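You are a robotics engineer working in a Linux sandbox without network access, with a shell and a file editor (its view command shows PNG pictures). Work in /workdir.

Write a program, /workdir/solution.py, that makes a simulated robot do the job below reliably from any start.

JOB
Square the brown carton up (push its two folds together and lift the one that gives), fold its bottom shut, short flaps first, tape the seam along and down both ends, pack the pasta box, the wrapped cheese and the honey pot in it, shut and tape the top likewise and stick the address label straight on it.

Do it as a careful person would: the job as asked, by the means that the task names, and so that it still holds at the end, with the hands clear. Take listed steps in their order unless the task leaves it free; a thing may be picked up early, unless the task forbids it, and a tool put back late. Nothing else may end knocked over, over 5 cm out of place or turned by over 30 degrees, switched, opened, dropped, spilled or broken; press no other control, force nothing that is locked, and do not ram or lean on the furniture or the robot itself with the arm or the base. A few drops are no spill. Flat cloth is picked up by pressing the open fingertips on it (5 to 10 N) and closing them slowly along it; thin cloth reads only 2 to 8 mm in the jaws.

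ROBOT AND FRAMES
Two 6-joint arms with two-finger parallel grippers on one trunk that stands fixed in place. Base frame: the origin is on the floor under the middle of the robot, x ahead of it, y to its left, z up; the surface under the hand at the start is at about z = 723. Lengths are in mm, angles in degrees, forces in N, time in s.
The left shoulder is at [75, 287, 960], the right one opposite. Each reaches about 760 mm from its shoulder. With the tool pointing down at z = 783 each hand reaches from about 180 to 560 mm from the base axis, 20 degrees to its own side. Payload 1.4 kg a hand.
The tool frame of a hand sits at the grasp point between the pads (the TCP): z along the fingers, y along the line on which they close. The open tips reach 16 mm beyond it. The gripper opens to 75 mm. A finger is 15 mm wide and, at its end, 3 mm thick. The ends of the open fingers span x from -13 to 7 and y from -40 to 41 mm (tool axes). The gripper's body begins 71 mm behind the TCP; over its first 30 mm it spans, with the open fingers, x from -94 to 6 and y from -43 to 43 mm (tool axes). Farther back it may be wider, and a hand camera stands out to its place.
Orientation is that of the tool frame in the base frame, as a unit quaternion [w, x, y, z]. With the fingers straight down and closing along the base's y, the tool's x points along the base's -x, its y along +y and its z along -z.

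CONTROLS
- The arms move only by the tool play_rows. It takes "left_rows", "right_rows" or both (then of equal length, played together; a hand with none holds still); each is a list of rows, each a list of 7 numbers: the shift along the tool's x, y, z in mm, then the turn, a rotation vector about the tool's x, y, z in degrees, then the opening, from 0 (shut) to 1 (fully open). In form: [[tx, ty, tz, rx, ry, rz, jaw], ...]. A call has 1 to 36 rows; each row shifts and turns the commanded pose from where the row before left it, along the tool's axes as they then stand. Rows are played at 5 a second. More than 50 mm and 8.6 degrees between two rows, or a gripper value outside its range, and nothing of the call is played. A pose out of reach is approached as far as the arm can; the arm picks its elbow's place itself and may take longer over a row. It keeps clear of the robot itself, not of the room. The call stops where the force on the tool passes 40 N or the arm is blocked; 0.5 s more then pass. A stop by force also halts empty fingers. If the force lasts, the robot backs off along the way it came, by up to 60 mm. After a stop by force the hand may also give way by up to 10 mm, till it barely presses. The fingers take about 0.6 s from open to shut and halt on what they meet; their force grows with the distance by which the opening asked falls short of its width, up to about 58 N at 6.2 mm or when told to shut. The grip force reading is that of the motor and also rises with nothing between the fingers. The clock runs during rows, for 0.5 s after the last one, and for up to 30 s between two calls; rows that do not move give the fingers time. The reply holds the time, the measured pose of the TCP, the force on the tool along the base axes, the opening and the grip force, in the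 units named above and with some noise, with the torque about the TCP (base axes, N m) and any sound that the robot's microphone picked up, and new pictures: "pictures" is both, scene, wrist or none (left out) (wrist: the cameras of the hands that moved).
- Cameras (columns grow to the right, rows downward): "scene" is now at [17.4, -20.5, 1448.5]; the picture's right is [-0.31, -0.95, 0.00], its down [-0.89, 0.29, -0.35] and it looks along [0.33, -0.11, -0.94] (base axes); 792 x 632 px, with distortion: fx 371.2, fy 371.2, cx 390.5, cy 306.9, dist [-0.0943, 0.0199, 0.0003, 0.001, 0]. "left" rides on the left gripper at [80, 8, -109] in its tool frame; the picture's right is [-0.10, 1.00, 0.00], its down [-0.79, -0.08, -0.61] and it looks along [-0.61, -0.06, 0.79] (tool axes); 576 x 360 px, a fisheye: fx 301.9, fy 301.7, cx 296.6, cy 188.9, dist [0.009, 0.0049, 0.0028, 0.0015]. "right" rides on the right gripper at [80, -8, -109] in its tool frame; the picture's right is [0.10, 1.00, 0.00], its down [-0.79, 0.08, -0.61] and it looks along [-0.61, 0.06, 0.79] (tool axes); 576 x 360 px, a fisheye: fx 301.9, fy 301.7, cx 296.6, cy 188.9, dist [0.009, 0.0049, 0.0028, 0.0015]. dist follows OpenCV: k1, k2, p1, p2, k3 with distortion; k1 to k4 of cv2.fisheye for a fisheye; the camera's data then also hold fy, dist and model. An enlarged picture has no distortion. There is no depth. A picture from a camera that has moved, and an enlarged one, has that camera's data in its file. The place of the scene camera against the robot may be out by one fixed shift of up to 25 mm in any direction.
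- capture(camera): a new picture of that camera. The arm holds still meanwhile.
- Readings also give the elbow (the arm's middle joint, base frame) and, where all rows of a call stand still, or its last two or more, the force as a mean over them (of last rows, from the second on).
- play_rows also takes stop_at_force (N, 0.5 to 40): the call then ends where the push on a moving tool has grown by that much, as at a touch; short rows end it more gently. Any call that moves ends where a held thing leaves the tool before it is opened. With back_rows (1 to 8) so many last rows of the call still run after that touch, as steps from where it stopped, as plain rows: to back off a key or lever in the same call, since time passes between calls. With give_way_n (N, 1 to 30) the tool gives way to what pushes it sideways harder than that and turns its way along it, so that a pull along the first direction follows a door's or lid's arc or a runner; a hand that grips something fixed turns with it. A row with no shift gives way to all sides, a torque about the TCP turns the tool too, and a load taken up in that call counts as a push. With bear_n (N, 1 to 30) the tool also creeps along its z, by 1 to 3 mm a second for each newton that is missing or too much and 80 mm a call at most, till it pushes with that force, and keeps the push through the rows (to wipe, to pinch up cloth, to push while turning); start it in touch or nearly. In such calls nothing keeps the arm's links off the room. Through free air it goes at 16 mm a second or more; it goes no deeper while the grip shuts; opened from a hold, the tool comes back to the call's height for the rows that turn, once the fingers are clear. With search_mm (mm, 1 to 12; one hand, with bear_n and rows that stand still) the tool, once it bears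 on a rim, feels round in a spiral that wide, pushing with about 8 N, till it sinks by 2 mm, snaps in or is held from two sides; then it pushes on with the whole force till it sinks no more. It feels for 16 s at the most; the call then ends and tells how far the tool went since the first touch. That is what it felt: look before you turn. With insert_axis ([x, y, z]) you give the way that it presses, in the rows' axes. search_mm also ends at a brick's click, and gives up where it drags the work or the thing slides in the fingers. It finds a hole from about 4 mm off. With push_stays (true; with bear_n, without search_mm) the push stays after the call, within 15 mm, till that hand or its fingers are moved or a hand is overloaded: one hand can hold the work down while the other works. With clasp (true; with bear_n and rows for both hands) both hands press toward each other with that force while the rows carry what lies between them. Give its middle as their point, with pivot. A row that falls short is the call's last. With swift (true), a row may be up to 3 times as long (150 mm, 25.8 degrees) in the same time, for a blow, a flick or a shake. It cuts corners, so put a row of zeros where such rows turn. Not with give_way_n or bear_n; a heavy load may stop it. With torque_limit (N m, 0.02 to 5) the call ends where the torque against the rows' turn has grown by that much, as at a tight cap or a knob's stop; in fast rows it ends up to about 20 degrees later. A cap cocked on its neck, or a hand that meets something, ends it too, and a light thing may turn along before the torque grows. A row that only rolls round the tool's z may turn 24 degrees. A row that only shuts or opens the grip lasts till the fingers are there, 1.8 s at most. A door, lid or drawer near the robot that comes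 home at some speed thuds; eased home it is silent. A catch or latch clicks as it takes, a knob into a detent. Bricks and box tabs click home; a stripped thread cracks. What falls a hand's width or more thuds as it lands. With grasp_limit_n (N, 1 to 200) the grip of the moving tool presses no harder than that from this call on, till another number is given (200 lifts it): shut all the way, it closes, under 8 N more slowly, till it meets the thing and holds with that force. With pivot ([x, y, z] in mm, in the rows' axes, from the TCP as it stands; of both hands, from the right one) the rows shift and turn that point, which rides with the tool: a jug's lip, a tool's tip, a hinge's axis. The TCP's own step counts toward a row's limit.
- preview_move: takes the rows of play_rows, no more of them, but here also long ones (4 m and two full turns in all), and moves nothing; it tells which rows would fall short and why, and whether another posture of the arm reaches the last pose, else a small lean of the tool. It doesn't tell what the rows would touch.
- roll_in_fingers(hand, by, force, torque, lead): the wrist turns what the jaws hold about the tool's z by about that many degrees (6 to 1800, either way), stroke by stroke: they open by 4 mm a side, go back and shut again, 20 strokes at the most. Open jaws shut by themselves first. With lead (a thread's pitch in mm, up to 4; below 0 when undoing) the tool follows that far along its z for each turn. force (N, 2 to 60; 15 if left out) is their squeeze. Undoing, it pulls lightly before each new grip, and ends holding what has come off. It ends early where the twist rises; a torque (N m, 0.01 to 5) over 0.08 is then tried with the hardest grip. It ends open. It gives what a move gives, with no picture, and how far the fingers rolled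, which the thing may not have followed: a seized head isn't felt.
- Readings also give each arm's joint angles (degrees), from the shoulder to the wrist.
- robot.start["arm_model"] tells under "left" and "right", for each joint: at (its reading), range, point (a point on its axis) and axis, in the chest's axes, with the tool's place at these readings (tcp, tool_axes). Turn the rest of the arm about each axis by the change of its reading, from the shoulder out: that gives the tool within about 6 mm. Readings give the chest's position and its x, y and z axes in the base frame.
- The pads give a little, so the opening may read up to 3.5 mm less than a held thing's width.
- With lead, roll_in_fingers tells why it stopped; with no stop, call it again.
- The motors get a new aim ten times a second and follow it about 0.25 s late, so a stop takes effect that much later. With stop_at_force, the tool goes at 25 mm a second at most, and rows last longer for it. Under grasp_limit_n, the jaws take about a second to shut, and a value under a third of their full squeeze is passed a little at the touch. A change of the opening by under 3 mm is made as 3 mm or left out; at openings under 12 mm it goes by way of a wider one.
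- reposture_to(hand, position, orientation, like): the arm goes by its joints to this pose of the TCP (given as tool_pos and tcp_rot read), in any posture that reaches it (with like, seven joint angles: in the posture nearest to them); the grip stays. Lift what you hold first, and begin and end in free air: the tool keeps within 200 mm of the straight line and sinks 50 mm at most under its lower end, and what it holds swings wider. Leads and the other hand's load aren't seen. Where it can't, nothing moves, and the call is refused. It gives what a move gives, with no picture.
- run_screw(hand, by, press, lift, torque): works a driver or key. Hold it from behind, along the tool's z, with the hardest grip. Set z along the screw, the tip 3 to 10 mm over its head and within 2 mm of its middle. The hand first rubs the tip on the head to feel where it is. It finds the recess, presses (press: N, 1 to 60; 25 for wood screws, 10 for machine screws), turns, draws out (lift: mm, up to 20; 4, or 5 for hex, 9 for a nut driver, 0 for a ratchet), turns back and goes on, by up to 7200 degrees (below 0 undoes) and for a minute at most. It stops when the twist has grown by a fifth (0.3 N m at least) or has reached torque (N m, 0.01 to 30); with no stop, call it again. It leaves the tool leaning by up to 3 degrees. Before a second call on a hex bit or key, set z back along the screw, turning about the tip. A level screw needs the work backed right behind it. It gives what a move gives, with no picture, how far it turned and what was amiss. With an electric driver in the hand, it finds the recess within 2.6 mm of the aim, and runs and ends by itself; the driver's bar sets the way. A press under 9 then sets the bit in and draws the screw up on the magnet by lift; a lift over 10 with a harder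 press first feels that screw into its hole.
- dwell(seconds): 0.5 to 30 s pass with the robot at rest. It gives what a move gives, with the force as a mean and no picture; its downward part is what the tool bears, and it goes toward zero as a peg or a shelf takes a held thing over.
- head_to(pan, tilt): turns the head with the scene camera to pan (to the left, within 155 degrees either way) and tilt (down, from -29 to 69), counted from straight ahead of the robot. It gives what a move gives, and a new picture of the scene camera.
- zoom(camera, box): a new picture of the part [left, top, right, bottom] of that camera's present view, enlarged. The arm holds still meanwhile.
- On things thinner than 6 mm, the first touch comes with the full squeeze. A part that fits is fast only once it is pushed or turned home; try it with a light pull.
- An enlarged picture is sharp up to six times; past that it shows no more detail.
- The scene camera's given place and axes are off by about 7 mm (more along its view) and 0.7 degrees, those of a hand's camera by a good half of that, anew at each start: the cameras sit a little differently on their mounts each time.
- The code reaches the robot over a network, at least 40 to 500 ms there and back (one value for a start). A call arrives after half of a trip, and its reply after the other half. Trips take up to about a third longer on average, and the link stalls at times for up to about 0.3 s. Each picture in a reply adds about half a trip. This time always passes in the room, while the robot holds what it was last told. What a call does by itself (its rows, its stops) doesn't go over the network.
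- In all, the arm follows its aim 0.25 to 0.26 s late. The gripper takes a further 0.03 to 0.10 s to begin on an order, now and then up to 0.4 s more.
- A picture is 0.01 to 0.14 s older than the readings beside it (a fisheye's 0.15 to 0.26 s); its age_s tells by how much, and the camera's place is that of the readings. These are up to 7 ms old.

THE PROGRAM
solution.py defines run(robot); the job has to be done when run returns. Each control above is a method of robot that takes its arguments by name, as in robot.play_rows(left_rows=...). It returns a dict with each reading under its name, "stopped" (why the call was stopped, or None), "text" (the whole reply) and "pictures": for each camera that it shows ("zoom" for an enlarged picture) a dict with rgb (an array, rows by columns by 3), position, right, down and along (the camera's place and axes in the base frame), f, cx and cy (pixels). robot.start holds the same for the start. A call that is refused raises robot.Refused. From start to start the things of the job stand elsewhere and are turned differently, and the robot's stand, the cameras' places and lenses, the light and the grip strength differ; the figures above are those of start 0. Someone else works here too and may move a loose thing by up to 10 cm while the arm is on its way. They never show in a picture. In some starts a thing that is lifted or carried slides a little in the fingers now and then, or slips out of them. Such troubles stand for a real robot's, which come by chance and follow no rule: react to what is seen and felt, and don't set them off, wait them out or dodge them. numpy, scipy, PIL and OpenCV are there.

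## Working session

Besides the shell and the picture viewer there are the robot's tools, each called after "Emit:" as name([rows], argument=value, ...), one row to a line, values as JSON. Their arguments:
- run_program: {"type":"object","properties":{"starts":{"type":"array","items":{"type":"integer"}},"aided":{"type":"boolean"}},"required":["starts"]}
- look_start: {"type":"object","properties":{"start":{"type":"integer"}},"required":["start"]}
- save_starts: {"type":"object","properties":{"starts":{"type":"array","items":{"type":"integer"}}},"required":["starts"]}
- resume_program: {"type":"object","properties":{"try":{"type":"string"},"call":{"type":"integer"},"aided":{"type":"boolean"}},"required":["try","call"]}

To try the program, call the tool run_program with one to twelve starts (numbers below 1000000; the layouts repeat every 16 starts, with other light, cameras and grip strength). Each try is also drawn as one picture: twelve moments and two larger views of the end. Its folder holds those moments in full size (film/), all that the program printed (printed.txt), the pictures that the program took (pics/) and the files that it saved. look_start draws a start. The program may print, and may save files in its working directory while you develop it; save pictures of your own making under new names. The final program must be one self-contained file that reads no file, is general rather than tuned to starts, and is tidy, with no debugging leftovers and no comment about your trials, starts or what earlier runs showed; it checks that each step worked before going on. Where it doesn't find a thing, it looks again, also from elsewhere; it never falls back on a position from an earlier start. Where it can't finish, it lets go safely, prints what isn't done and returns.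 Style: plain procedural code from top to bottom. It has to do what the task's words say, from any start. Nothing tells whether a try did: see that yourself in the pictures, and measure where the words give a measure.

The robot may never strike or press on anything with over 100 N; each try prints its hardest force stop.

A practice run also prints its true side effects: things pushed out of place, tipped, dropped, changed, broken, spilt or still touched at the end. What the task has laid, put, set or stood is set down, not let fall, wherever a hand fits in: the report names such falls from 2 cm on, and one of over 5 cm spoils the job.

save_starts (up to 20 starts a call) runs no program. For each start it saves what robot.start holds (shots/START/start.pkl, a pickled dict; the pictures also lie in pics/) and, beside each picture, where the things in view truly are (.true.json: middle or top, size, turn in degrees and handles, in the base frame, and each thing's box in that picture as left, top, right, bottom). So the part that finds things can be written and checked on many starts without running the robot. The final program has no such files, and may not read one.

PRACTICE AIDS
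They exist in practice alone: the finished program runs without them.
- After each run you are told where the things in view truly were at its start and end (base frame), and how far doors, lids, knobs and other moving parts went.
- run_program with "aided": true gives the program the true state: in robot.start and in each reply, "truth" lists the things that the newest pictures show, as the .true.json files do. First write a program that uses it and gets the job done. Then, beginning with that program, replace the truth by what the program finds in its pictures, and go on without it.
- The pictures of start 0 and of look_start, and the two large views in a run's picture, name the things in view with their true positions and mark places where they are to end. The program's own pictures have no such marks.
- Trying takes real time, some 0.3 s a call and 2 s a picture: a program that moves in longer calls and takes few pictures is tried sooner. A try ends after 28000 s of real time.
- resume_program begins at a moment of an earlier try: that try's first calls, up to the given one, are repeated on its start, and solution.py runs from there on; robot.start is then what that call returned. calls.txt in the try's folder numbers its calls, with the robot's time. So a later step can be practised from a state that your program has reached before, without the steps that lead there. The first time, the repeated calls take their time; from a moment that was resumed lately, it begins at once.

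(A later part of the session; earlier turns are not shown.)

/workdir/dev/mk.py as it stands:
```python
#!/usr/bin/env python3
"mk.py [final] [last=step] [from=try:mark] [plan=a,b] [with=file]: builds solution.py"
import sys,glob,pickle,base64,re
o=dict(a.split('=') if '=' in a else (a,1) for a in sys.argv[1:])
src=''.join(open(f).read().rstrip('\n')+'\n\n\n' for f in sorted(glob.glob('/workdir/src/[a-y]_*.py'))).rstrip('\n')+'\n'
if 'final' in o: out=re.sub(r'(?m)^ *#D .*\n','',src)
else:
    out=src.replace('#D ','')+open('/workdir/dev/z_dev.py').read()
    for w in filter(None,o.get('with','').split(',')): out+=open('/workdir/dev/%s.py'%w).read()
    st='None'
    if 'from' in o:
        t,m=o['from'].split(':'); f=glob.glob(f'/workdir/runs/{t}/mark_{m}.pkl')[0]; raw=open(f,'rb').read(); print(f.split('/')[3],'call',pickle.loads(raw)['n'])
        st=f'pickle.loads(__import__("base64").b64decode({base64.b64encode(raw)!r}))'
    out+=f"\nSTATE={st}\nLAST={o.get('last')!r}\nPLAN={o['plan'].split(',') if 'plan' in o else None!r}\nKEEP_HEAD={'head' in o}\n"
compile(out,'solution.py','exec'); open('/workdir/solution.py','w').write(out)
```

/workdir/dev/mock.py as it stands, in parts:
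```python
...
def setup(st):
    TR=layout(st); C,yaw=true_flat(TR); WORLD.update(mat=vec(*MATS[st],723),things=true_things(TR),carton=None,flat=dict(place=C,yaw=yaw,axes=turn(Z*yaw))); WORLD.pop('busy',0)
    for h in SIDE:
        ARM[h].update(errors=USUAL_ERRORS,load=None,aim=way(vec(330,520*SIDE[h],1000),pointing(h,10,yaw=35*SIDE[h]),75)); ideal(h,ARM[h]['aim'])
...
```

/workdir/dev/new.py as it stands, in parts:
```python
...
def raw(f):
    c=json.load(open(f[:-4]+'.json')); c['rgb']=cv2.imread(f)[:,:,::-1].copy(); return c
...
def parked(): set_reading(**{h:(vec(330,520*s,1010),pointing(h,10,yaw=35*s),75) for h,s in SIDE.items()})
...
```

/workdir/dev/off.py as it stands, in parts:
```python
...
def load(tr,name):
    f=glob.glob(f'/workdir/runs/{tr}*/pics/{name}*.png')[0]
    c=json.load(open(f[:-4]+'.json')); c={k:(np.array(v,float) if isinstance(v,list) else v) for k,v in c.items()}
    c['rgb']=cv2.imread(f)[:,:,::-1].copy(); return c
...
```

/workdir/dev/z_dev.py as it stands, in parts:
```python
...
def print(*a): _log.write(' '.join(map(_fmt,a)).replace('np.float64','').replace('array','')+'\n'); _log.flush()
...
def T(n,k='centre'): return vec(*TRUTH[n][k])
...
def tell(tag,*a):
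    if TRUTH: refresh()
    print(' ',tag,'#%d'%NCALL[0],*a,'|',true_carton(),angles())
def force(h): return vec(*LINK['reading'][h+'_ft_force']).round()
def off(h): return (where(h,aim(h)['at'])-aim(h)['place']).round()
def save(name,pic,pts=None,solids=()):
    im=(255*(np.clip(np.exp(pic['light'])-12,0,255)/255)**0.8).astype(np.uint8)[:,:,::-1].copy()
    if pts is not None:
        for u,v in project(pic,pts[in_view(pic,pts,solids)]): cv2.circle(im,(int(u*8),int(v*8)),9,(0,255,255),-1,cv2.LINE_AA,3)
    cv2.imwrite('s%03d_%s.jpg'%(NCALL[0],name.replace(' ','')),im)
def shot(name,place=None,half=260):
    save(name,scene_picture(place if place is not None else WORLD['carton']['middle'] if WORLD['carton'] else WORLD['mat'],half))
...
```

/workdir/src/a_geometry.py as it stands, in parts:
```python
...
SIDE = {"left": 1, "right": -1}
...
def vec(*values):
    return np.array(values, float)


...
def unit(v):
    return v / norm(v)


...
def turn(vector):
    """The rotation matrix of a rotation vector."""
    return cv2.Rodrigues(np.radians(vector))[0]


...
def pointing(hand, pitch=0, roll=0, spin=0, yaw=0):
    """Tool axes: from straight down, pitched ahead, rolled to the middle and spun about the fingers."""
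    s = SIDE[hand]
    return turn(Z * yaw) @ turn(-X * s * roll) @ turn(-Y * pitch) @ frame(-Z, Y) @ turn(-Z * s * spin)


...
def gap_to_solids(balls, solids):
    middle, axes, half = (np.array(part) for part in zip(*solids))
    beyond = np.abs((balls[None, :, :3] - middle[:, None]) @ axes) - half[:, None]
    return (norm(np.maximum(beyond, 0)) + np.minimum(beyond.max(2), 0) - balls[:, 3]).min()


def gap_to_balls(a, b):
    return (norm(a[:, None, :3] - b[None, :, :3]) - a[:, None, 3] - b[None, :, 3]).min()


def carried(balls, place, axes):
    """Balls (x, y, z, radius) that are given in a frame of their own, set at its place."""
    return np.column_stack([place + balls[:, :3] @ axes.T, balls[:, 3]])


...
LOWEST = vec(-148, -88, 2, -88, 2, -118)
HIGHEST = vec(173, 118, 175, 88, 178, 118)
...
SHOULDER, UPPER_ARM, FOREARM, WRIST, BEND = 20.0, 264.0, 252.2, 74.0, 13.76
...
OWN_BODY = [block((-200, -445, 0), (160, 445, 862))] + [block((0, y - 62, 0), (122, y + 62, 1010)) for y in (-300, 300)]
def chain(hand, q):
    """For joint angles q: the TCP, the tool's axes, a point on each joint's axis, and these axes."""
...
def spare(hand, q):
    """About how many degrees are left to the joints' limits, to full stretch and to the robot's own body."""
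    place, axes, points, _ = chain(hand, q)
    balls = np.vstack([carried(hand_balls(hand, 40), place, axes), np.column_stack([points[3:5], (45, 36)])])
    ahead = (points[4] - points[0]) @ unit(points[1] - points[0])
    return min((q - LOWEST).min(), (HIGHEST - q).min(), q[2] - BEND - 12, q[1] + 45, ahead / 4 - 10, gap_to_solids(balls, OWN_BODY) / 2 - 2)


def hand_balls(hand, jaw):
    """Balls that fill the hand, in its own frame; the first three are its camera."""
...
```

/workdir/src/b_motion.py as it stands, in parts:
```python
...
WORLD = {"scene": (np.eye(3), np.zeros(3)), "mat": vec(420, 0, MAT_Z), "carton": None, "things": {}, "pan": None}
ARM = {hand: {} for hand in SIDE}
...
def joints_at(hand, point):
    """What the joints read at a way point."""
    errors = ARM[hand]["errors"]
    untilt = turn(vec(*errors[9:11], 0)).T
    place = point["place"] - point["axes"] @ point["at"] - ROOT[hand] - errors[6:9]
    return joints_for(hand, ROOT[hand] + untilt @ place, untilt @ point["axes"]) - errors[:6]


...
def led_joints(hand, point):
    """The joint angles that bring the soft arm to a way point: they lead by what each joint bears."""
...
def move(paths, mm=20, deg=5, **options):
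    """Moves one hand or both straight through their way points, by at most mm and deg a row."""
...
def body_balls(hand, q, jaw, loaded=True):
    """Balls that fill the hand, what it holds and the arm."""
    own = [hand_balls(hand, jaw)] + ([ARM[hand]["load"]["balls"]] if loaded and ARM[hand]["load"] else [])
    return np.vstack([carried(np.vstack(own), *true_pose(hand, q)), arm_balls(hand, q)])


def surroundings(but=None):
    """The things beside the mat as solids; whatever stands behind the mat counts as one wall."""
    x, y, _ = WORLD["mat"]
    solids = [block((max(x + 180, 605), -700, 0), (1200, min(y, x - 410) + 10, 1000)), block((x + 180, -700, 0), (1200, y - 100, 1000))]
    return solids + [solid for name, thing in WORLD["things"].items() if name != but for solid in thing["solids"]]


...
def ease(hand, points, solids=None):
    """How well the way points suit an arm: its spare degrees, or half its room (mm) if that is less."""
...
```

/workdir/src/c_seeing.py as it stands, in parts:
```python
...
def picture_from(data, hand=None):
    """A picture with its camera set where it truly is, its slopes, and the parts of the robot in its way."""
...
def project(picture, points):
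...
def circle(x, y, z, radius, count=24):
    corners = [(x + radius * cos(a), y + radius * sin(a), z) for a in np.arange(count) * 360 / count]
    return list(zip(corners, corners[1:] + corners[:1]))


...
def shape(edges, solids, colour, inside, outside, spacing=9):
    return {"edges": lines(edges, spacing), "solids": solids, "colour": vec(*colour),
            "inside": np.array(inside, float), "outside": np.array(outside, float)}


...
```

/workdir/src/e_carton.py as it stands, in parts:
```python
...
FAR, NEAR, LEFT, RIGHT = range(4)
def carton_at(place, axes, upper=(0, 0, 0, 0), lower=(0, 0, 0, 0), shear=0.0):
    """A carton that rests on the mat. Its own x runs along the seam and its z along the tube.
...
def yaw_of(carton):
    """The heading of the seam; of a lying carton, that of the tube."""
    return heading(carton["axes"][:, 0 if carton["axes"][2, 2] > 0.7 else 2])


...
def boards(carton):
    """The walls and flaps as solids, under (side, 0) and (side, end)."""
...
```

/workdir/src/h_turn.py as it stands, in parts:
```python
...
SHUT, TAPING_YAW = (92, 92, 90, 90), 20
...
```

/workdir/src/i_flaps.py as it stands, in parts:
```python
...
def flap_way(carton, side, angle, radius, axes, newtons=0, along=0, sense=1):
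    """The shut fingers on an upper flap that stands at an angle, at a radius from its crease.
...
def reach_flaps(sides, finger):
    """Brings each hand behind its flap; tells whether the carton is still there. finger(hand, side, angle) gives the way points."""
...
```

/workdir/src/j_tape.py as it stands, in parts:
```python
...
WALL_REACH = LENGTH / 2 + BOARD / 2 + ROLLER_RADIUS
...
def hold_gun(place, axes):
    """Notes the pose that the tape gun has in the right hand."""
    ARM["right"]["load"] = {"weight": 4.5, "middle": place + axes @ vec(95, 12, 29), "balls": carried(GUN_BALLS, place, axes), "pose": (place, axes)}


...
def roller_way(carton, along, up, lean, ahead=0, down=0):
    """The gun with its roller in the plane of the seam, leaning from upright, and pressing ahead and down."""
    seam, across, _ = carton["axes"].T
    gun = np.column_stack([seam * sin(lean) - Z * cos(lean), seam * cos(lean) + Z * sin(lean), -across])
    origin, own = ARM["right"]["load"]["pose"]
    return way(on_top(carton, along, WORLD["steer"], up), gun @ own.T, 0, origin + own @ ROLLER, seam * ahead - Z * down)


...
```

```bash
cd /workdir && python3 - <<'E'
from PIL import Image,ImageDraw
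import glob
fs=sorted(glob.glob('runs/078_start12/s1[78]*inhand.jpg'))+sorted(glob.glob('runs/078_start5/s1*inhand.jpg'))
o=Image.new('RGB',(1500,640))
for i,f in enumerate(fs):
    im=Image.open(f).convert('RGB').resize((500,312)); im=im.point(lambda v:int(255*(v/255)**0.75)); o.paste(im,(i%3*500,i//3*320)); ImageDraw.Draw(o).text((i%3*500+3,i//3*320+3),f,fill=(255,255,0))
o.save('pics/m.png')
E
```

```text
(no output)
```

View /workdir/pics/m.png

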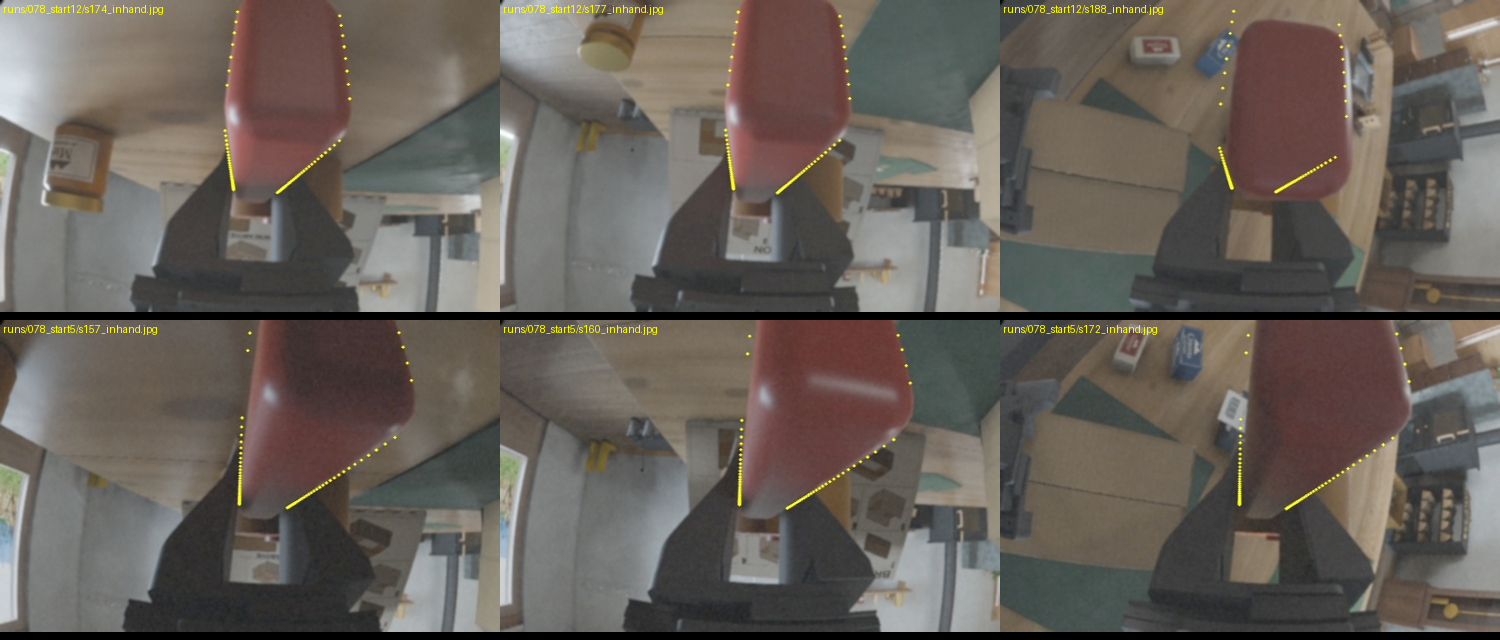

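```bash
cd /workdir && ls runs/078_start12/pics | sed -n 1,200p | tr '\n' ' ' | cut -c1-1500; python3 - <<'E'
exec(open('/workdir/dev/new.py').read())
from PIL import Image
import glob
print(glob.glob('runs/078_start12/s170*'))
E
```

```text
000_left.json 000_left.png 000_right.json 000_right.png 000_scene.json 000_scene.png 004_scene.json 004_scene.png 005_zoom.json 005_zoom.png 006_zoom.json 006_zoom.png 007_left.json 007_left.png 010_left.json 010_left.png 012_left.json 012_left.png 015_left.json 015_left.png 017_left.json 017_left.png 020_left.json 020_left.png 022_left.json 022_left.png 025_left.json 025_left.png 028_left.json 028_left.png 030_left.json 030_left.png 033_left.json 033_left.png 035_right.json 035_right.png 038_right.json 038_right.png 040_right.json 040_right.png 043_right.json 043_right.png 045_right.json 045_right.png 048_right.json 048_right.png 050_right.json 050_right.png 053_right.json 053_right.png 056_right.json 056_right.png 058_right.json 058_right.png 061_right.json 061_right.png 063_zoom.json 063_zoom.png 064_scene.json 064_scene.png 066_zoom.json 066_zoom.png 067_zoom.json 067_zoom.png 068_zoom.json 068_zoom.png 069_zoom.json 069_zoom.png 070_zoom.json 070_zoom.png 072_zoom.json 072_zoom.png 073_zoom.json 073_zoom.png 074_zoom.json 074_zoom.png 075_zoom.json 075_zoom.png 076_zoom.json 076_zoom.png 078_zoom.json 078_zoom.png 082_zoom.json 082_zoom.png 092_scene.json 092_scene.png 094_scene.json 094_scene.png 096_scene.json 096_scene.png 098_scene.json 098_scene.png 100_scene.json 100_scene.png 102_scene.json 102_scene.png 106_scene.json 106_scene.png 110_scene.json 110_scene.png 114_zoom.json 114_zoom.png 120_scene.json 120_scene.png 124_scene.json 124_scene.png 128_scene.json 128_
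['runs/078_start12/s170_tapegun.jpg']
```

```bash
cd /workdir && python3 - <<'E'
exec(open('/workdir/dev/new.py').read())
from PIL import Image,ImageDraw
import glob
fs=sorted(glob.glob('runs/078_start12/pics/*_zoom.png'))
print([f[-12:-9] for f in fs])
m=pickle.load(open('runs/078_start12/mark_fold_bottom.pkl','rb'))
e=m['T']['red tape gun']; print(e)
WORLD['scene']=m['WORLD']['scene']
g=m['WORLD']['things']['tape gun']
best=None
for f in fs:
    c=raw(f); pic=picture_from(c); uv=project(pic,(g['place']+g['axes']@vec(100,0,30))[None])[0]; h,w=c['rgb'].shape[:2]
    if abs(uv[0]-w/2)<w/6 and abs(uv[1]-h/2)<h/6: print(f,c['f'],w,h); best=f,pic,c
f,pic,c=best
# orthorectify at z=56
s=5; xs=np.arange(-75,275,1/s); ys=np.arange(95,-75,-1/s); XX,YY=np.meshgrid(xs,ys)
P=g['place']+np.stack([XX,YY,0*XX+56],-1).reshape(-1,3)@g['axes'].T
uv=project(pic,P).reshape(*XX.shape,2).astype(np.float32)
im=cv2.remap(c['rgb'],uv[...,0],uv[...,1],cv2.INTER_CUBIC); im=(255*(im/255)**0.7).astype(np.uint8)
for x in range(-60,280,20):
    for y in range(-60,100,20): cv2.circle(im,(int((x+75)*s),int((95-y)*s)),2,(0,255,255) if x and y else (255,255,0),-1)
cv2.imwrite('pics/m.png',im[:,:,::-1])
E
```

```text
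['005', '006', '063', '066', '067', '068', '069', '070', '072', '073', '074', '075', '076', '078', '082', '114', '132', '137', '149', '154', '164', '167', '177', '181', '191', '193', '194', '206', '211', '226']
{'name': 'red tape gun', 'centre': [489.0, -322.0, 749.0], 'size': [307.0, 125.0, 58.0], 'yaw': 0.0, 'tilt': 0, 'foot_top_z': [720.0, 778.0], 'handles': [[395.0, -339.0, 749.0]]}Traceback (most recent call last):
  File "<stdin>", line 12, in <module>
  File "/workdir/src/c_seeing.py", line 8, in picture_from
    balls = {h: body_balls(h, read_joints(h), read_gap(h), loaded=False) for h in SIDE}
                              ~~~~~~~~~~~^^^
  File "/workdir/src/b_motion.py", line 28, in read_joints
    return joints_for(hand, *read_pose(hand))
                             ~~~~~~~~~^^^^^^
  File "/workdir/src/b_motion.py", line 23, in read_pose
    w, x, y, z = LINK["reading"][hand + "_tcp_rot"]
                 ~~~~~~~~~~~~~~~^^^^^^^^^^^^^^^^^^^
TypeError: 'NoneType' object is not subscriptable
```

View /workdir/pics/m.png

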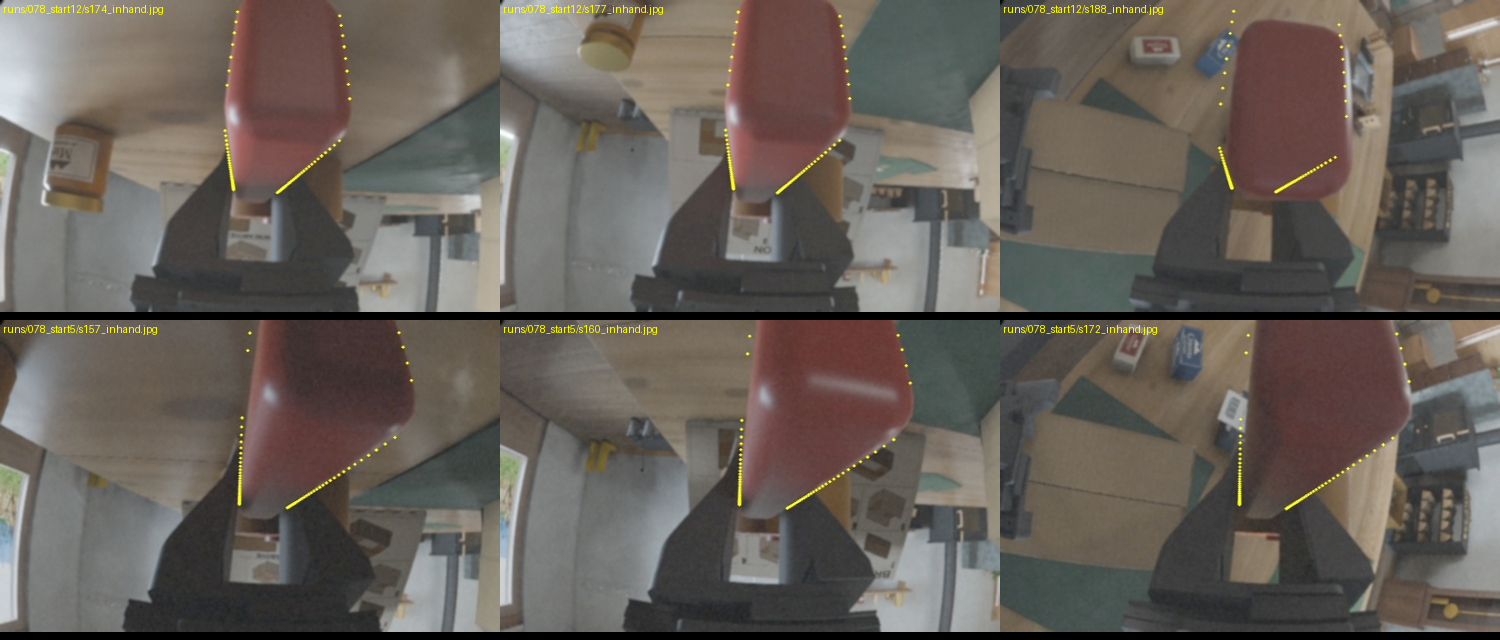

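```bash
cd /workdir && python3 - <<'E'
exec(open('/workdir/dev/new.py').read())
parked()
import glob
m=pickle.load(open('runs/078_start12/mark_fold_bottom.pkl','rb'))
WORLD['scene']=m['WORLD']['scene']
g=m['WORLD']['things']['tape gun']
for f in sorted(glob.glob('runs/078_start12/pics/*_zoom.png')):
    c=raw(f); pic=picture_from(c); uv=project(pic,(g['place']+g['axes']@vec(100,0,30))[None])[0]; h,w=c['rgb'].shape[:2]
    if abs(uv[0]-w/2)<w/8 and abs(uv[1]-h/2)<h/8: print(f,c['f'],w,h); best=f,pic,c
f,pic,c=best
s=3; xs=np.arange(-75,275,1/s); ys=np.arange(95,-75,-1/s); XX,YY=np.meshgrid(xs,ys)
P=g['place']+np.stack([XX,YY,0*XX+56],-1).reshape(-1,3)@g['axes'].T
uv=project(pic,P).reshape(*XX.shape,2).astype(np.float32)
im=cv2.remap(c['rgb'],uv[...,0],uv[...,1],cv2.INTER_CUBIC); im=(255*(im/255)**0.7).astype(np.uint8)
for x in range(-60,280,20):
    for y in range(-60,100,20): cv2.circle(im,(int((x+75)*s),int((95-y)*s)),1,(0,255,255) if x and y else (255,255,0),-1)
cv2.imwrite('pics/m.png',im[:,:,::-1]); print('ok')
E
```

```text
runs/078_start12/pics/076_zoom.png 1155.6 792 632
runs/078_start12/pics/194_zoom.png 1155.6 792 632
ok
```

View /workdir/pics/m.png

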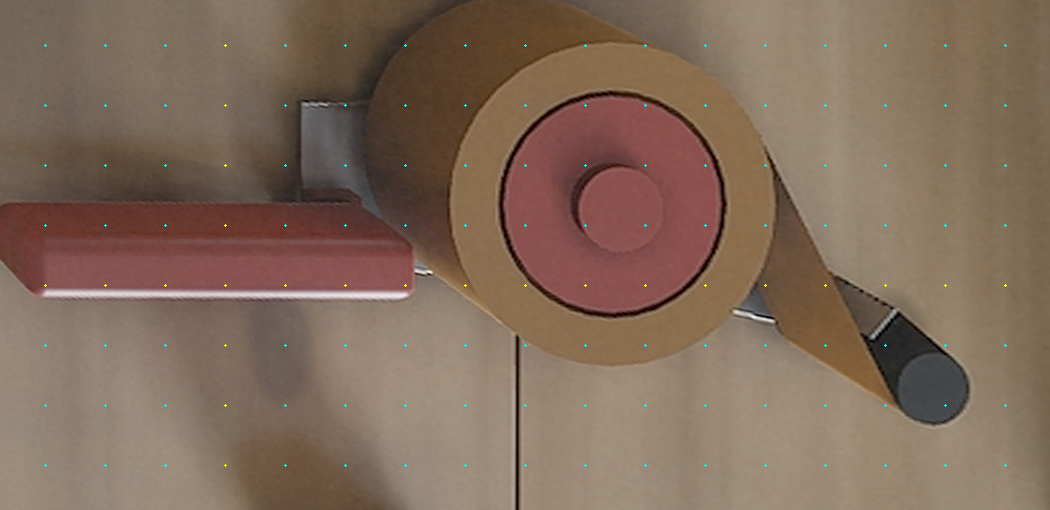

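```bash
cd /workdir && cat > dev/n14.py <<'E'
exec(open('/workdir/dev/mock.py').read())
setup(5); WORLD['steer']=0
def grip(pitch,at=40):
    axes=pointing('right',pitch); p=vec(at,0,26); hold_gun(axes.T@(-p),axes.T)
for pitch in (25,40,55):
  grip(pitch); print('pitch',pitch)
  for yaw in (0,20,35,50,65):
    row=[]
    for y in (-60,0,60):
      best=None
      for x in range(380,560,10):
        c=carton_at(vec(x,y),turn(Z*yaw),SHUT)
        last=ease('right',[roller_way(c,-WALL_REACH,-45,57,9),roller_way(c,-WALL_REACH,-50,36,10),roller_way(c,-WALL_REACH,0,55,9),roller_way(c,-110,12,52,0,7)])
        if last<1: continue
        lean=next((l for l in range(10,80,2) if ease('right',[roller_way(c,WALL_REACH,-15,l,-9),roller_way(c,WALL_REACH+10,15,l)])>=1),None)
        best=(x,lean); break
      row.append(best)
    print('  yaw',yaw,row)
E
python3 dev/n14.py
```

```text
pitch 25
  yaw 0 [(530, 32), None, None]
  yaw 20 [(400, 28), (430, 32), (440, 36)]
  yaw 35 [None, None, (380, 38)]
  yaw 50 [None, None, None]
  yaw 65 [None, None, None]
pitch 40
  yaw 0 [(530, 34), (540, 36), None]
  yaw 20 [(430, 30), (470, 38), (450, 36)]
  yaw 35 [None, (380, 34), (380, 36)]
  yaw 50 [None, None, None]
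  yaw 65 [None, None, None]
pitch 55
  yaw 0 [(540, 36), None, None]
  yaw 20 [(510, 40), (510, 42), (470, 40)]
  yaw 35 [(440, 38), (390, 34), (430, 40)]
  yaw 50 [None, None, (380, 40)]
  yaw 65 [None, None, None]
```

```bash
cd /workdir && cat > dev/n14.py <<'E'
exec(open('/workdir/dev/mock.py').read())
setup(5); WORLD['steer']=0
def grip(pitch,at=40):
    axes=pointing('right',pitch); p=vec(at,0,26); hold_gun(axes.T@(-p),axes.T)
def why(points):
    o=[]
    for p in points:
        q=led_joints('right',p); place,axes,P,_=chain('right',q)
        balls=np.vstack([carried(hand_balls('right',40),place,axes),np.column_stack([P[3:5],(45,36)])]); ahead=(P[4]-P[0])@unit(P[1]-P[0])
        c={**{'l%d'%(i+1):v for i,v in enumerate(q-LOWEST)},**{'h%d'%(i+1):v for i,v in enumerate(HIGHEST-q)},'st':q[2]-BEND-12,'sh':q[1]+45,'ah':ahead/4-10,'bo':gap_to_solids(balls,OWN_BODY)/2-2}
        k=min(c,key=c.get); o.append((c[k],k))
    v,k=min(o); return '%s%+.0f'%(k,v)
for lower in ((0,0,0,0),SHUT):
 for pitch in (25,40):
  grip(pitch); print('lower',lower[0],'pitch',pitch)
  for yaw in (10,20,30):
   for y in (-70,-20,30):
      row=[]
      for x in (400,430,460,490,520):
        c=carton_at(vec(x,y),turn(Z*yaw),SHUT,lower)
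        last=why([roller_way(c,-WALL_REACH,-35,57,9),roller_way(c,-WALL_REACH,-45,36,10),roller_way(c,-WALL_REACH,0,55,9),roller_way(c,-110,12,52,0,7)])
        lean=next((l for l in range(10,80,2) if ease('right',[roller_way(c,WALL_REACH,-15,l,-9),roller_way(c,WALL_REACH+10,15,l)])>=2),None)
        row.append('%s %-7s'%(lean,last))
      print('  yaw',yaw,'y%4d'%y,'| '.join(row))
E
python3 dev/n14.py
```

```text
lower 0 pitch 25
  yaw 10 y -70 18 sh-35  | 24 sh-18  | 30 sh-3   | 34 sh+8   | 40 sh+17  
  yaw 10 y -20 18 sh-28  | 24 sh-12  | 28 sh-1   | 34 bo+6   | 40 h3+16  
  yaw 10 y  30 36 sh-7   | 28 bo-4   | 30 bo-2   | 34 h6+5   | 40 h6+7   
  yaw 20 y -70 28 h4-5   | 34 h4+2   | 40 l5+5   | 44 l5+4   | 50 l5+4   
  yaw 20 y -20 28 sh-6   | 32 sh+7   | 38 bo+10  | 44 l5+11  | 48 l5+10  
  yaw 20 y  30 28 sh-6   | 32 sh+5   | 38 sh+14  | 44 h3+21  | 48 l5+22  
  yaw 30 y -70 44 h4-23  | 50 h4-22  | 54 h4-22  | 60 h4-22  | 68 h4-24  
  yaw 30 y -20 36 h4-4   | 42 h4-4   | 48 h4-5   | 54 h4-6   | 62 h4-8   
  yaw 30 y  30 36 l5+7   | 42 l5+6   | 48 l5+5   | 54 l5+5   | 60 l5+4   
lower 0 pitch 40
  yaw 10 y -70 20 sh-49  | 26 sh-36  | 30 sh-22  | 34 sh-9   | 38 sh+3   
  yaw 10 y -20 22 sh-34  | 26 sh-26  | 30 sh-15  | 34 sh-3   | 38 sh+6   
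  yaw 10 y  30 22 sh-11  | 26 sh-6   | 32 sh-0   | 36 h6+6   | 40 h6+8   
  yaw 20 y -70 26 bo-6   | 30 sh+7   | 36 l5+12  | 40 l5+13  | 44 l5+14  
  yaw 20 y -20 28 sh-28  | 32 sh-14  | 36 sh-2   | 40 sh+9   | 44 sh+18  
  yaw 20 y  30 28 sh-22  | 32 sh-10  | 36 sh+1   | 42 sh+10  | 46 sh+18  
  yaw 30 y -70 34 h4-15  | 38 h4-8   | 42 h4-2   | 46 h4+0   | 52 h4+2   
  yaw 30 y -20 32 l5+10  | 38 l5+10  | 42 l5+10  | 46 l5+10  | 52 l5+11  
  yaw 30 y  30 34 sh-3   | 38 sh+9   | 42 sh+18  | 48 l5+19  | 52 l5+18  
lower 92 pitch 25
  yaw 10 y -70 12 sh-48  | 18 bo-31  | 24 bo-18  | 28 bo-3   | 34 bo+9   
  yaw 10 y -20 12 bo-44  | 18 bo-34  | 22 bo-21  | 28 bo-6   | 34 h3+7   
  yaw 10 y  30 36 bo-28  | 28 bo-25  | 24 bo-16  | 30 bo-2   | 34 l4+7   
  yaw 20 y -70 22 bo-27  | 28 bo-28  | 34 bo-13  | 38 bo+2   | 44 l5+4   
  yaw 20 y -20 20 bo-22  | 26 bo-6   | 32 bo-7   | 38 bo+3   | 44 l5+10  
  yaw 20 y  30 22 bo-28  | 26 bo-13  | 32 bo+2   | 38 h3+12  | 44 h3+19  
  yaw 30 y -70 36 bo-25  | 40 bo-10  | 46 h4-4   | 52 h4-6   | 62 h4-8   
  yaw 30 y -20 30 bo-24  | 36 bo-9   | 42 bo+6   | 50 l5+7   | 56 l5+6   
  yaw 30 y  30 30 bo-11  | 36 bo-7   | 42 l5+5   | 48 l5+5   | 54 l5+4   
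lower 92 pitch 40
  yaw 10 y -70 14 sh-80  | 18 sh-53  | 22 bo-21  | 28 bo-21  | 32 bo-8   
  yaw 10 y -20 14 sh-44  | 18 bo-28  | 24 bo-27  | 28 bo-23  | 32 bo-9   
  yaw 10 y  30 16 bo-28  | 20 bo-25  | 24 bo-22  | 30 bo-16  | 34 bo-4   
  yaw 20 y -70 20 bo-20  | 24 bo-19  | 28 bo-20  | 34 bo-10  | 38 bo+5   
  yaw 20 y -20 20 sh-34  | 24 bo-17  | 30 bo-12  | 34 bo+2   | 38 h3+13  
  yaw 20 y  30 22 bo-26  | 26 bo-25  | 30 bo-17  | 36 bo-2   | 40 h3+12  
  yaw 30 y -70 26 bo-23  | 30 bo-22  | 36 bo-7   | 40 bo+8   | 46 l5+11  
  yaw 30 y -20 26 bo-23  | 32 bo-22  | 36 bo-7   | 40 bo+8   | 46 l5+11  
  yaw 30 y  30 28 bo-10  | 32 bo+2   | 38 bo+3   | 42 bo+13  | 46 l5+18  
```

```bash
cd /workdir && cat > dev/n15.py <<'E'
exec(open('/workdir/dev/new.py').read())
m=pickle.load(open('runs/078_start0/mark_stand_up.pkl','rb'))
for h in SIDE: ARM[h].update(m['ARM'][h])
WORLD.update(m['WORLD'])
def finger(hand, side, angle):
    axes = pointing(hand, 12, np.interp(angle, (10, 80, 115, 155), (5, 30, 30, 15)), -90, yaw_of(WORLD["carton"]) - 90)
    radius = np.interp(angle, (-20, 25, 60, 120, 150), (62, 56, 60, 58, 54))
    return flap_way(WORLD["carton"], side, angle, radius, axes, np.interp(angle, (-10, 40), (0, 4)))
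print(WORLD['carton']['middle'],WORLD['carton']['upper'])
for a in range(-16,161,16):
    o=[]
    B={}
    for h,s in (('left',FAR),('right',NEAR)):
        p=finger(h,s,a); q=led_joints(h,p); B[h]=body_balls(h,joints_at(h,p),0); o+=[q.round(),round(spare(h,q))]
    bo=boards(WORLD['carton'])
    print(a,*o,round(gap_to_balls(*B.values())),round(gap_to_solids(B['right'],surroundings())),[round(gap_to_solids(B['right'],[bo[k,1]])) for k in (LEFT,RIGHT)])
E
python3 dev/n15.py; sed -n 1,140p src/c_seeing.py | cut -c1-200
```

```text
[416.2 -34.2 854.5] [-1.2 -1.9  1.5 -0.9]
-16 [ 34.  20.  81.  64.  93. -56.] 24 [ 24.  15.  90.  65.  89. -64.] 23 122 124 [50, 80]
0 [ 36.  22.  78.  65.  93. -53.] 23 [ 26.  17.  87.  66.  89. -61.] 22 86 126 [51, 75]
16 [ 37.  23.  78.  63.  90. -52.] 25 [ 27.  18.  86.  64.  87. -60.] 24 64 127 [50, 72]
32 [ 37.  21.  82.  57.  85. -51.] 31 [ 27.  18.  88.  59.  81. -59.] 29 55 123 [45, 69]
48 [ 37.  20.  87.  51.  81. -49.] 37 [ 26.  17.  92.  54.  76. -58.] 34 46 120 [36, 65]
64 [ 37.  19.  92.  44.  78. -47.] 44 [ 26.  17.  95.  49.  72. -56.] 39 34 120 [27, 57]
80 [ 36.  18.  98.  37.  74. -46.] 51 [ 25.  16. 100.  42.  68. -55.] 46 31 120 [22, 50]
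96 [ 36.  18. 101.  34.  75. -46.] 54 [ 25.  17. 103.  40.  69. -55.] 48 29 120 [20, 47]
112 [ 36.  19. 104.  31.  75. -46.] 57 [ 24.  18. 106.  37.  70. -55.] 51 36 119 [20, 48]
128 [ 36.  21. 103.  33.  80. -47.] 55 [ 25.  20. 106.  38.  74. -56.] 50 34 119 [19, 49]
144 [ 37.  23. 101.  36.  85. -49.] 52 [ 26.  21. 105.  40.  80. -57.] 48 36 119 [17, 50]
160 [ 37.  24. 101.  38.  89. -50.] 50 [ 27.  22. 106.  41.  84. -58.] 47 48 117 [16, 52]
# ---------------------------------------------------------------- pictures

def picture_from(data, hand=None):
    """A picture with its camera set where it truly is, its slopes, and the parts of the robot in its way."""
    eye, axes = vec(*data["position"]), np.column_stack([data["right"], data["down"], data["along"]])
    light = np.log(cv2.GaussianBlur(data["rgb"].astype(np.float32), (0, 0), 1.1) + 12)
    channels = np.dstack([light.mean(2), 2.5 * (light[..., 0] - light[..., 1]), 2 * (light[..., 1] - light[..., 2])])
    balls = {h: body_balls(h, read_joints(h), read_gap(h), loaded=False) for h in SIDE}
    picture = {"light": light, "slopes": [cv2.Sobel(channels, cv2.CV_32F, 1 - k, k, scale=1 / 8) for k in (0, 1)],
               "size": vec(*light.shape[1::-1]), "focal": vec(data["f"], data.get("fy", data["f"])),
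               "centre": vec(data["cx"], data["cy"]), "dist": data.get("dist"), "fisheye": data.get("model") == "fisheye"}
    if hand is None:
        picture.update(eye=WORLD["scene"][0] @ eye + WORLD["scene"][1], axes=WORLD["scene"][0] @ axes)
    else:
        place, tool = read_pose(hand)
        picture.update(hand=hand, joints=read_joints(hand), mount=(tool.T @ (eye - place), tool.T @ axes))
        picture["eye"], picture["axes"] = hand_camera(picture, ARM[hand]["errors"])
        balls[hand] = balls[hand][3:]
    return {**picture, "robot": np.vstack(list(balls.values()))}


def hand_camera(picture, errors):
    """Place and axes of a hand's camera; the last six errors are those of its mount."""
    place, tool = true_pose(picture["hand"], picture["joints"], errors)
    return place + tool @ (picture["mount"][0] + errors[11:14]), tool @ turn(errors[14:17]) @ picture["mount"][1]


def project(picture, points):
    seen = (points - picture["eye"]) @ picture["axes"]
    flat, k = seen[..., :2], picture["dist"]
    if picture["fisheye"]:
        radius = norm(flat)[..., None] + 1e-9
        angle = np.arctan2(radius, seen[..., 2:])
        flat = flat / radius * angle * np.polyval([*k[::-1], 1], angle ** 2)
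    else:
        flat = flat / np.maximum(seen[..., 2:], 1)
        if k is not None and len(k):
            flat = flat * np.polyval([k[1], k[0], 1], (flat ** 2).sum(-1, keepdims=True))
    return picture["centre"] + picture["focal"] * flat


def scene_picture(place, half):
    """An enlarged picture from the scene camera that reaches `half` mm to either side of a place."""
    whole = WORLD["view"]
    reach = np.minimum(half * whole["focal"][0] / ((place - whole["eye"]) @ whole["axes"][:, 2]), whole["size"] / 2 - 1)
    middle = np.clip(project(whole, place), reach, whole["size"] - reach)
    box = [int(v) for v in (*(middle - reach), *(middle + reach))]
    return picture_from(call("zoom", camera="scene", box=box)["pictures"]["zoom"])


def hand_picture(hand):
    return picture_from(call("capture", camera=hand)["pictures"][hand], hand)


def in_view(picture, points, solids):
    """Which points are in the picture, and behind neither the solids nor the robot."""
    pixels, rays = project(picture, points), points - picture["eye"]
    seen = (pixels > 3).all(1) & (pixels < picture["size"] - 4).all(1) & (rays @ picture["axes"][:, 2] > 10)
    for middle, axes, half in solids:
        start, step, half = (picture["eye"] - middle) @ axes, rays @ axes + 1e-9, np.maximum(half - 0.8, 0.05)
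        a, b = (-half - start) / step, (half - start) / step
        enter, leave = np.minimum(a, b).max(1), np.maximum(a, b).min(1)
        seen &= (enter >= leave) | (enter > 1 - 2 / norm(rays)) | (leave < 0)
    to_balls, length = picture["robot"][:, :3] - picture["eye"], norm(rays)[:, None]
    along = rays / length @ to_balls.T
    nearest = np.clip(along, 0, length)
    return seen & ((to_balls ** 2).sum(1) - 2 * nearest * along + nearest ** 2 > (picture["robot"][:, 3] + 3) ** 2).all(1)


def normals_in(picture, points, tangents):
    """The pixels of edge points, and the edges' normals there."""
    pixels = project(picture, points)
    run = project(picture, points + tangents) - pixels
    return pixels, run[:, ::-1] * (1, -1) / (norm(run)[:, None] + 1e-9)


def clearness(slope):
    slope = np.maximum(slope, 0)
    return slope ** 2 / (slope ** 2 + 0.02 ** 2)


def edge_peaks(picture, pixels, normals, reach, count):
    """Offsets (px) and clearness of the clearest edges along the normals through the pixels."""
    steps, tangents = np.arange(-reach - 1, reach + 2), normals[:, ::-1] * (-1, 1)
    spots = pixels[:, None] + normals[:, None] * steps[:, None]
    gx, gy = (np.mean([cv2.remap(slope, (spots + side * tangents[:, None]).astype(np.float32), None, cv2.INTER_LINEAR)
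                       for side in (-3, 0, 3)], 0) for slope in picture["slopes"])
    across, along = (norm(gx * d[:, 0, None, None] + gy * d[:, 1, None, None]) for d in (normals, tangents))
    before, here, after = across[:, :-2], across[:, 1:-1], across[:, 2:]
    height = np.where((here > before) & (here >= after), here - 1.5 * along[:, 1:-1], 0)
    offset = np.clip(steps[1:-1] + 0.5 * (before - after) / np.minimum(before - 2 * here + after, -1e-9), -reach, reach)
    best = np.argsort(-height, 1)[:, :count]
    return np.take_along_axis(offset, best, 1), clearness(np.take_along_axis(height, best, 1))


def fit(picture, model, guess, spread, tries=150):
    """Finds the values, within about `spread` of the guess, that lay a model's edges on those in the picture.

    model(values) gives edge points, their tangents and the solids that may hide them. The result holds
    the values, their covariance, the count of points in view and the share of these that met an edge.
    """
    dice, eye = np.random.default_rng(0), np.eye(len(guess))
    found = np.zeros(len(guess))
    for stage, (widest, starts) in enumerate(((70, tries), (25, tries // 2), (6, 8), (4, 8))):
        values = guess + found * spread
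        points, tangents, solids = model(values)
        seen = in_view(picture, points, solids)
        if seen.sum() < 8:
            return {"values": values, "covariance": np.diag(spread ** 2), "count": 0, "share": 0.0}
        pixels, normals = normals_in(picture, points[seen], tangents[seen])
        gain = np.column_stack([((project(picture, model(values + 0.01 * spread * e)[0][seen]) - pixels) * normals).sum(1)
                                for e in eye]) / 0.01
        reach = int(np.clip(2.2 * np.percentile(norm(gain), 75), 4, widest))
        offsets, clear = edge_peaks(picture, pixels, normals, reach, 7 if stage < 2 else 3)
        squares = (gain[:, :, None] * gain[:, None, :]).reshape(len(gain), -1)
        trials = dice.normal(size=(starts, len(guess)))
        trials *= (1, dice.random(trials.shape) < 0.3, 0.05, 0.03)[stage]
        trials[0] = 0
        for blur in ((7, 7, 5, 5, 3.5, 3.5, 2.5, 2.5, 1.8, 1.8), (4, 3, 2.5, 2.5, 1.8, 1.8), (2.5, 1.8, 1.3, 1.3, 1.3))[min(stage, 2)]:
            weights = clear * np.exp(-0.5 * ((offsets - (trials @ gain.T)[..., None]) / blur) ** 2)
            targets, weights = offsets[np.arange(len(gain)), weights.argmax(2)], weights.max(2)
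            best = (weights.sum(1) - ((trials + found) ** 2).sum(1)).argmax()
            firmness = (weights @ squares).reshape(-1, *eye.shape) / blur ** 2 + 2 * eye
            trials = np.linalg.solve(firmness, ((weights * targets) @ gain / blur ** 2 - 2 * found)[..., None])[..., 0]
        found = found + trials[best]
    return {"values": guess + found * spread, "covariance": np.linalg.inv(firmness[best]) * np.outer(spread, spread),
            "count": int(seen.sum()), "share": float(weights[best].mean())}


def edge_maps(picture, slack):
    """For eight directions, how clear an edge runs that way within `slack` pixels of each pixel."""
    gx, gy = picture["slopes"]
    xx, xy, yy = (cv2.blur((a * b).sum(2), (3, 3)) for a, b in ((gx, gx), (gx, gy), (gy, gy)))
    maps = []
    for angle in np.arange(8) * 22.5:
        across = np.maximum(xx * cos(angle) ** 2 + xy * sin(2 * angle) + yy * sin(angle) ** 2, 0)
        clear = clearness(np.sqrt(across) - 2.5 * np.sqrt(np.maximum(xx + yy - across, 0))).astype(np.float32)
        maps.append(cv2.GaussianBlur(cv2.dilate(clear, np.ones((slack + 1,) * 2)), (0, 0), 0.4 * slack + 0.3))
    return np.array(maps)
```

```bash
cd /workdir && cat > dev/x2.py <<'E'
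def ex():
    def finger(hand, side, angle):
        axes = pointing(hand, 12, np.interp(angle, (10, 80, 115, 155), (5, 30, 30, 15)), -90, yaw_of(WORLD["carton"]) - 90)
        radius = np.interp(angle, (-20, 25, 60, 120, 150), (62, 56, 60, 58, 54))
        return flap_way(WORLD["carton"], side, angle, radius, axes, np.interp(angle, (-10, 40), (0, 4)))
    sides={"left": FAR, "right": NEAR}
    reach_flaps(sides,finger)
    last=-20
    for a in (40,64,80,88,96,104,112,120,128,144):
        move({h:[finger(h,s,b) for b in np.arange(a,last,-8)[::-1]] for h,s in sides.items()},mm=12,rest=0.2); last=a
        tell('a',a,off('left'),off('right'),force('left'),force('right'))
        if max(off('left')[2],off('right')[2])>9: shot('jam',half=170); break
E
python3 dev/mk.py from=078_start0:stand_up plan=ex with=x2
```

```text
078_start0 call 112
```

Emit:
resume_program(try="078_start0", call=112, aided=true)

```text
start 0: the program ran to its end; ended at 270 s after 20 calls; force stops 1, the hardest at 45 N; side effects: parcel left bottom is still touched; parcel right bottom is still touched; picture: runs/079_start0/film.png
truly, at the start (base frame, mm): pasta box middle [340.0, 210.0, 750.0], turned -87.0 degrees; brown carton inside top [310.0, -35.0, 806.0], turned -90.0 degrees; wrapped cheese middle [230.0, 200.0, 740.0], turned -147.0 degrees; honey pot middle [317.0, -559.0, 751.0], turned -86.0 degrees; address label middle [480.0, 200.0, 795.0], turned -90.0 degrees; brown carton back wall middle [355.0, -195.0, 734.0], turned to 178.0 degrees (shut 90.0, open 0.0); brown carton back bottom flap middle [264.0, -195.0, 734.0], turned to 0.0 degrees (shut 90.0, open 0.0); brown carton front bottom flap middle [264.0, -35.0, 725.0], turned to 0.0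 degrees (shut 90.0, open 0.0); brown carton left wall middle [355.0, 5.0, 731.0], turned to 2.0 degrees (shut 90.0, open 0.0); brown carton left bottom flap middle [268.0, 5.0, 731.0], turned to 0.0 degrees (shut 90.0, open 0.0); brown carton back top flap middle [446.0, -195.0, 734.0], turned to 0.0 degrees (shut 90.0, open 0.0); brown carton front top flap middle [446.0, -35.0, 725.0], turned to 0.0 degrees (shut 90.0, open 0.0); brown carton left top flap middle [442.0, 5.0, 731.0], turned to 0.0 degrees (shut 90.0, open 0.0); label feeder middle [506.0, 200.0, 757.0], turned -90.0 degrees; red tape gun middle [358.0, -420.0, 749.0], turned 0.0 degrees
truly, at the end (base frame, mm): brown carton middle [363.0, -28.0, 854.0], turned -90.0 degrees; pasta box middle [340.0, 210.0, 750.0], turned -87.0 degrees; brown carton inside top [446.0, -28.0, 897.0], turned -90.0 degrees; wrapped cheese middle [230.0, 200.0, 740.0], turned -147.0 degrees; honey pot middle [317.0, -559.0, 751.0], turned -86.0 degrees; address label middle [480.0, 200.0, 795.0], turned -90.0 degrees; brown carton left bottom flap middle [444.0, 50.0, 914.0], turned to 67.7 degrees (shut 90.0, open 0.0); brown carton right bottom flap middle [448.0, -118.0, 913.0], turned to 69.0 degrees (shut 90.0, open 0.0); brown carton right wall middle [444.0, -156.0, 852.0], turned to 86.0 degrees (shut 90.0, open 0.0); brown carton left wall middle [446.0, 88.0, 852.0], turned to 86.0 degrees (shut 90.0, open 0.0); brown carton front bottom flap middle [362.0, -28.0, 945.0], turned to -3.9 degrees (shut 90.0, open 0.0); brown carton back bottom flap middle [531.0, -40.0, 942.0], turned to -4.3 degrees (shut 90.0, open 0.0); brown carton back wall middle [526.0, -40.0, 850.0], turned to 94.0 degrees (shut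 90.0, open 0.0); brown carton right top flap middle [442.0, -156.0, 765.0], turned to -1.1 degrees (shut 90.0, open 0.0); brown carton left top flap middle [444.0, 87.0, 765.0], turned to 1.3 degrees (shut 90.0, open 0.0); brown carton front top flap middle [355.0, -28.0, 763.0], turned to -8.2 degrees (shut 90.0, open 0.0)
truly, parts that move: brown carton back wall turns from 90 (shut) to 0 (open) degrees: 178 at the start, 45 to 178 on the way, 94 at the end; brown carton back bottom flap turns from 90 (shut) to 0 (open) degrees: 0 at the start, -11 to 0 on the way, -4.3 at the end; brown carton front bottom flap turns from 90 (shut) to 0 (open) degrees: 0 at the start, -11.2 to 0.5 on the way, -3.9 at the end; brown carton left wall turns from 90 (shut) to 0 (open) degrees: 2 at the start, 2 to 135 on the way, 86 at the end; brown carton left bottom flap turns from 90 (shut) to 0 (open) degrees: 0 at the start, 0 to 67.7 on the way, 67.7 at the end; brown carton back top flap turns from 90 (shut) to 0 (open) degrees: 0 at the start, 0 to 18.9 on the way, 18.9 at the end; brown carton front top flap turns from 90 (shut) to 0 (open) degrees: 0 at the start, -17.2 to 4.9 on the way, -8.2 at the end; brown carton left top flap turns from 90 (shut) to 0 (open) degrees: 0 at the start, 0 to 1.3 on the way, 1.3 at the end
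```

```bash
cd /workdir && cat runs/079*/log.txt | cut -c1-220
```

```text
  still 0.72 174 [ 0.1 -0.2  0. ]
  a #118 40 [-1.  9. -5.] [-4. -9. -2.] [ 5. -1.  6.] [ 1. -4.  5.] | [417. -32. 854.] yaw -90 wall 83 B 30 27 -1 -1 T -0 1 1 0
  a #120 64 [-3. 31. -7.] [-11. -33.  -7.] [4. 5. 9.] [ 2. -8.  8.] | [418. -32. 854.] yaw -90 wall 83 B 46 40 -4 -3 T -0 1 -0 0
  a #122 80 [ 6. 37. -4.] [ -2. -39.  -4.] [ 2. 10. 16.] [  1. -10.  16.] | [425. -32. 854.] yaw -90 wall 83 B 62 59 -8 -8 T -0 1 -7 0
  a #124 88 [13. 37.  1.] [  4. -39.   0.] [ 0. 14. 19.] [ -1. -14.  20.] | [431. -32. 853.] yaw -90 wall 83 B 64 63 -10 -9 T -0 1 -12 0
  a #126 96 [20. 36.  5.] [ 12. -38.   3.] [-0. 14. 23.] [ -2. -15.  21.] | [436. -32. 852.] yaw -90 wall 83 B 66 65 -11 -10 T 0 0 -17 0
  a #128 104 [20. 36.  8.] [ 11. -38.   7.] [-3. 13. 28.] [ -3. -14.  28.] | [443. -32. 851.] yaw -90 wall 83 B 67 66 -11 -11 T 0 0 -17 19
  TEXT 129 stopped in row 2 (right hand): the force on the tool passed its limit at 45 N (the readings are from after the stop); the commanded pose is now the measured one
FAILED ex 129 stopped in row 2 (right hand): the force on the tool passed its limit at 45 N (the readings are from after the stop); the commanded pose is now the measured one
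  fail #130 | [443. -34. 851.] yaw 89 wall 85 B 67 68 -6 -6 T 1 -1 -15 19
```

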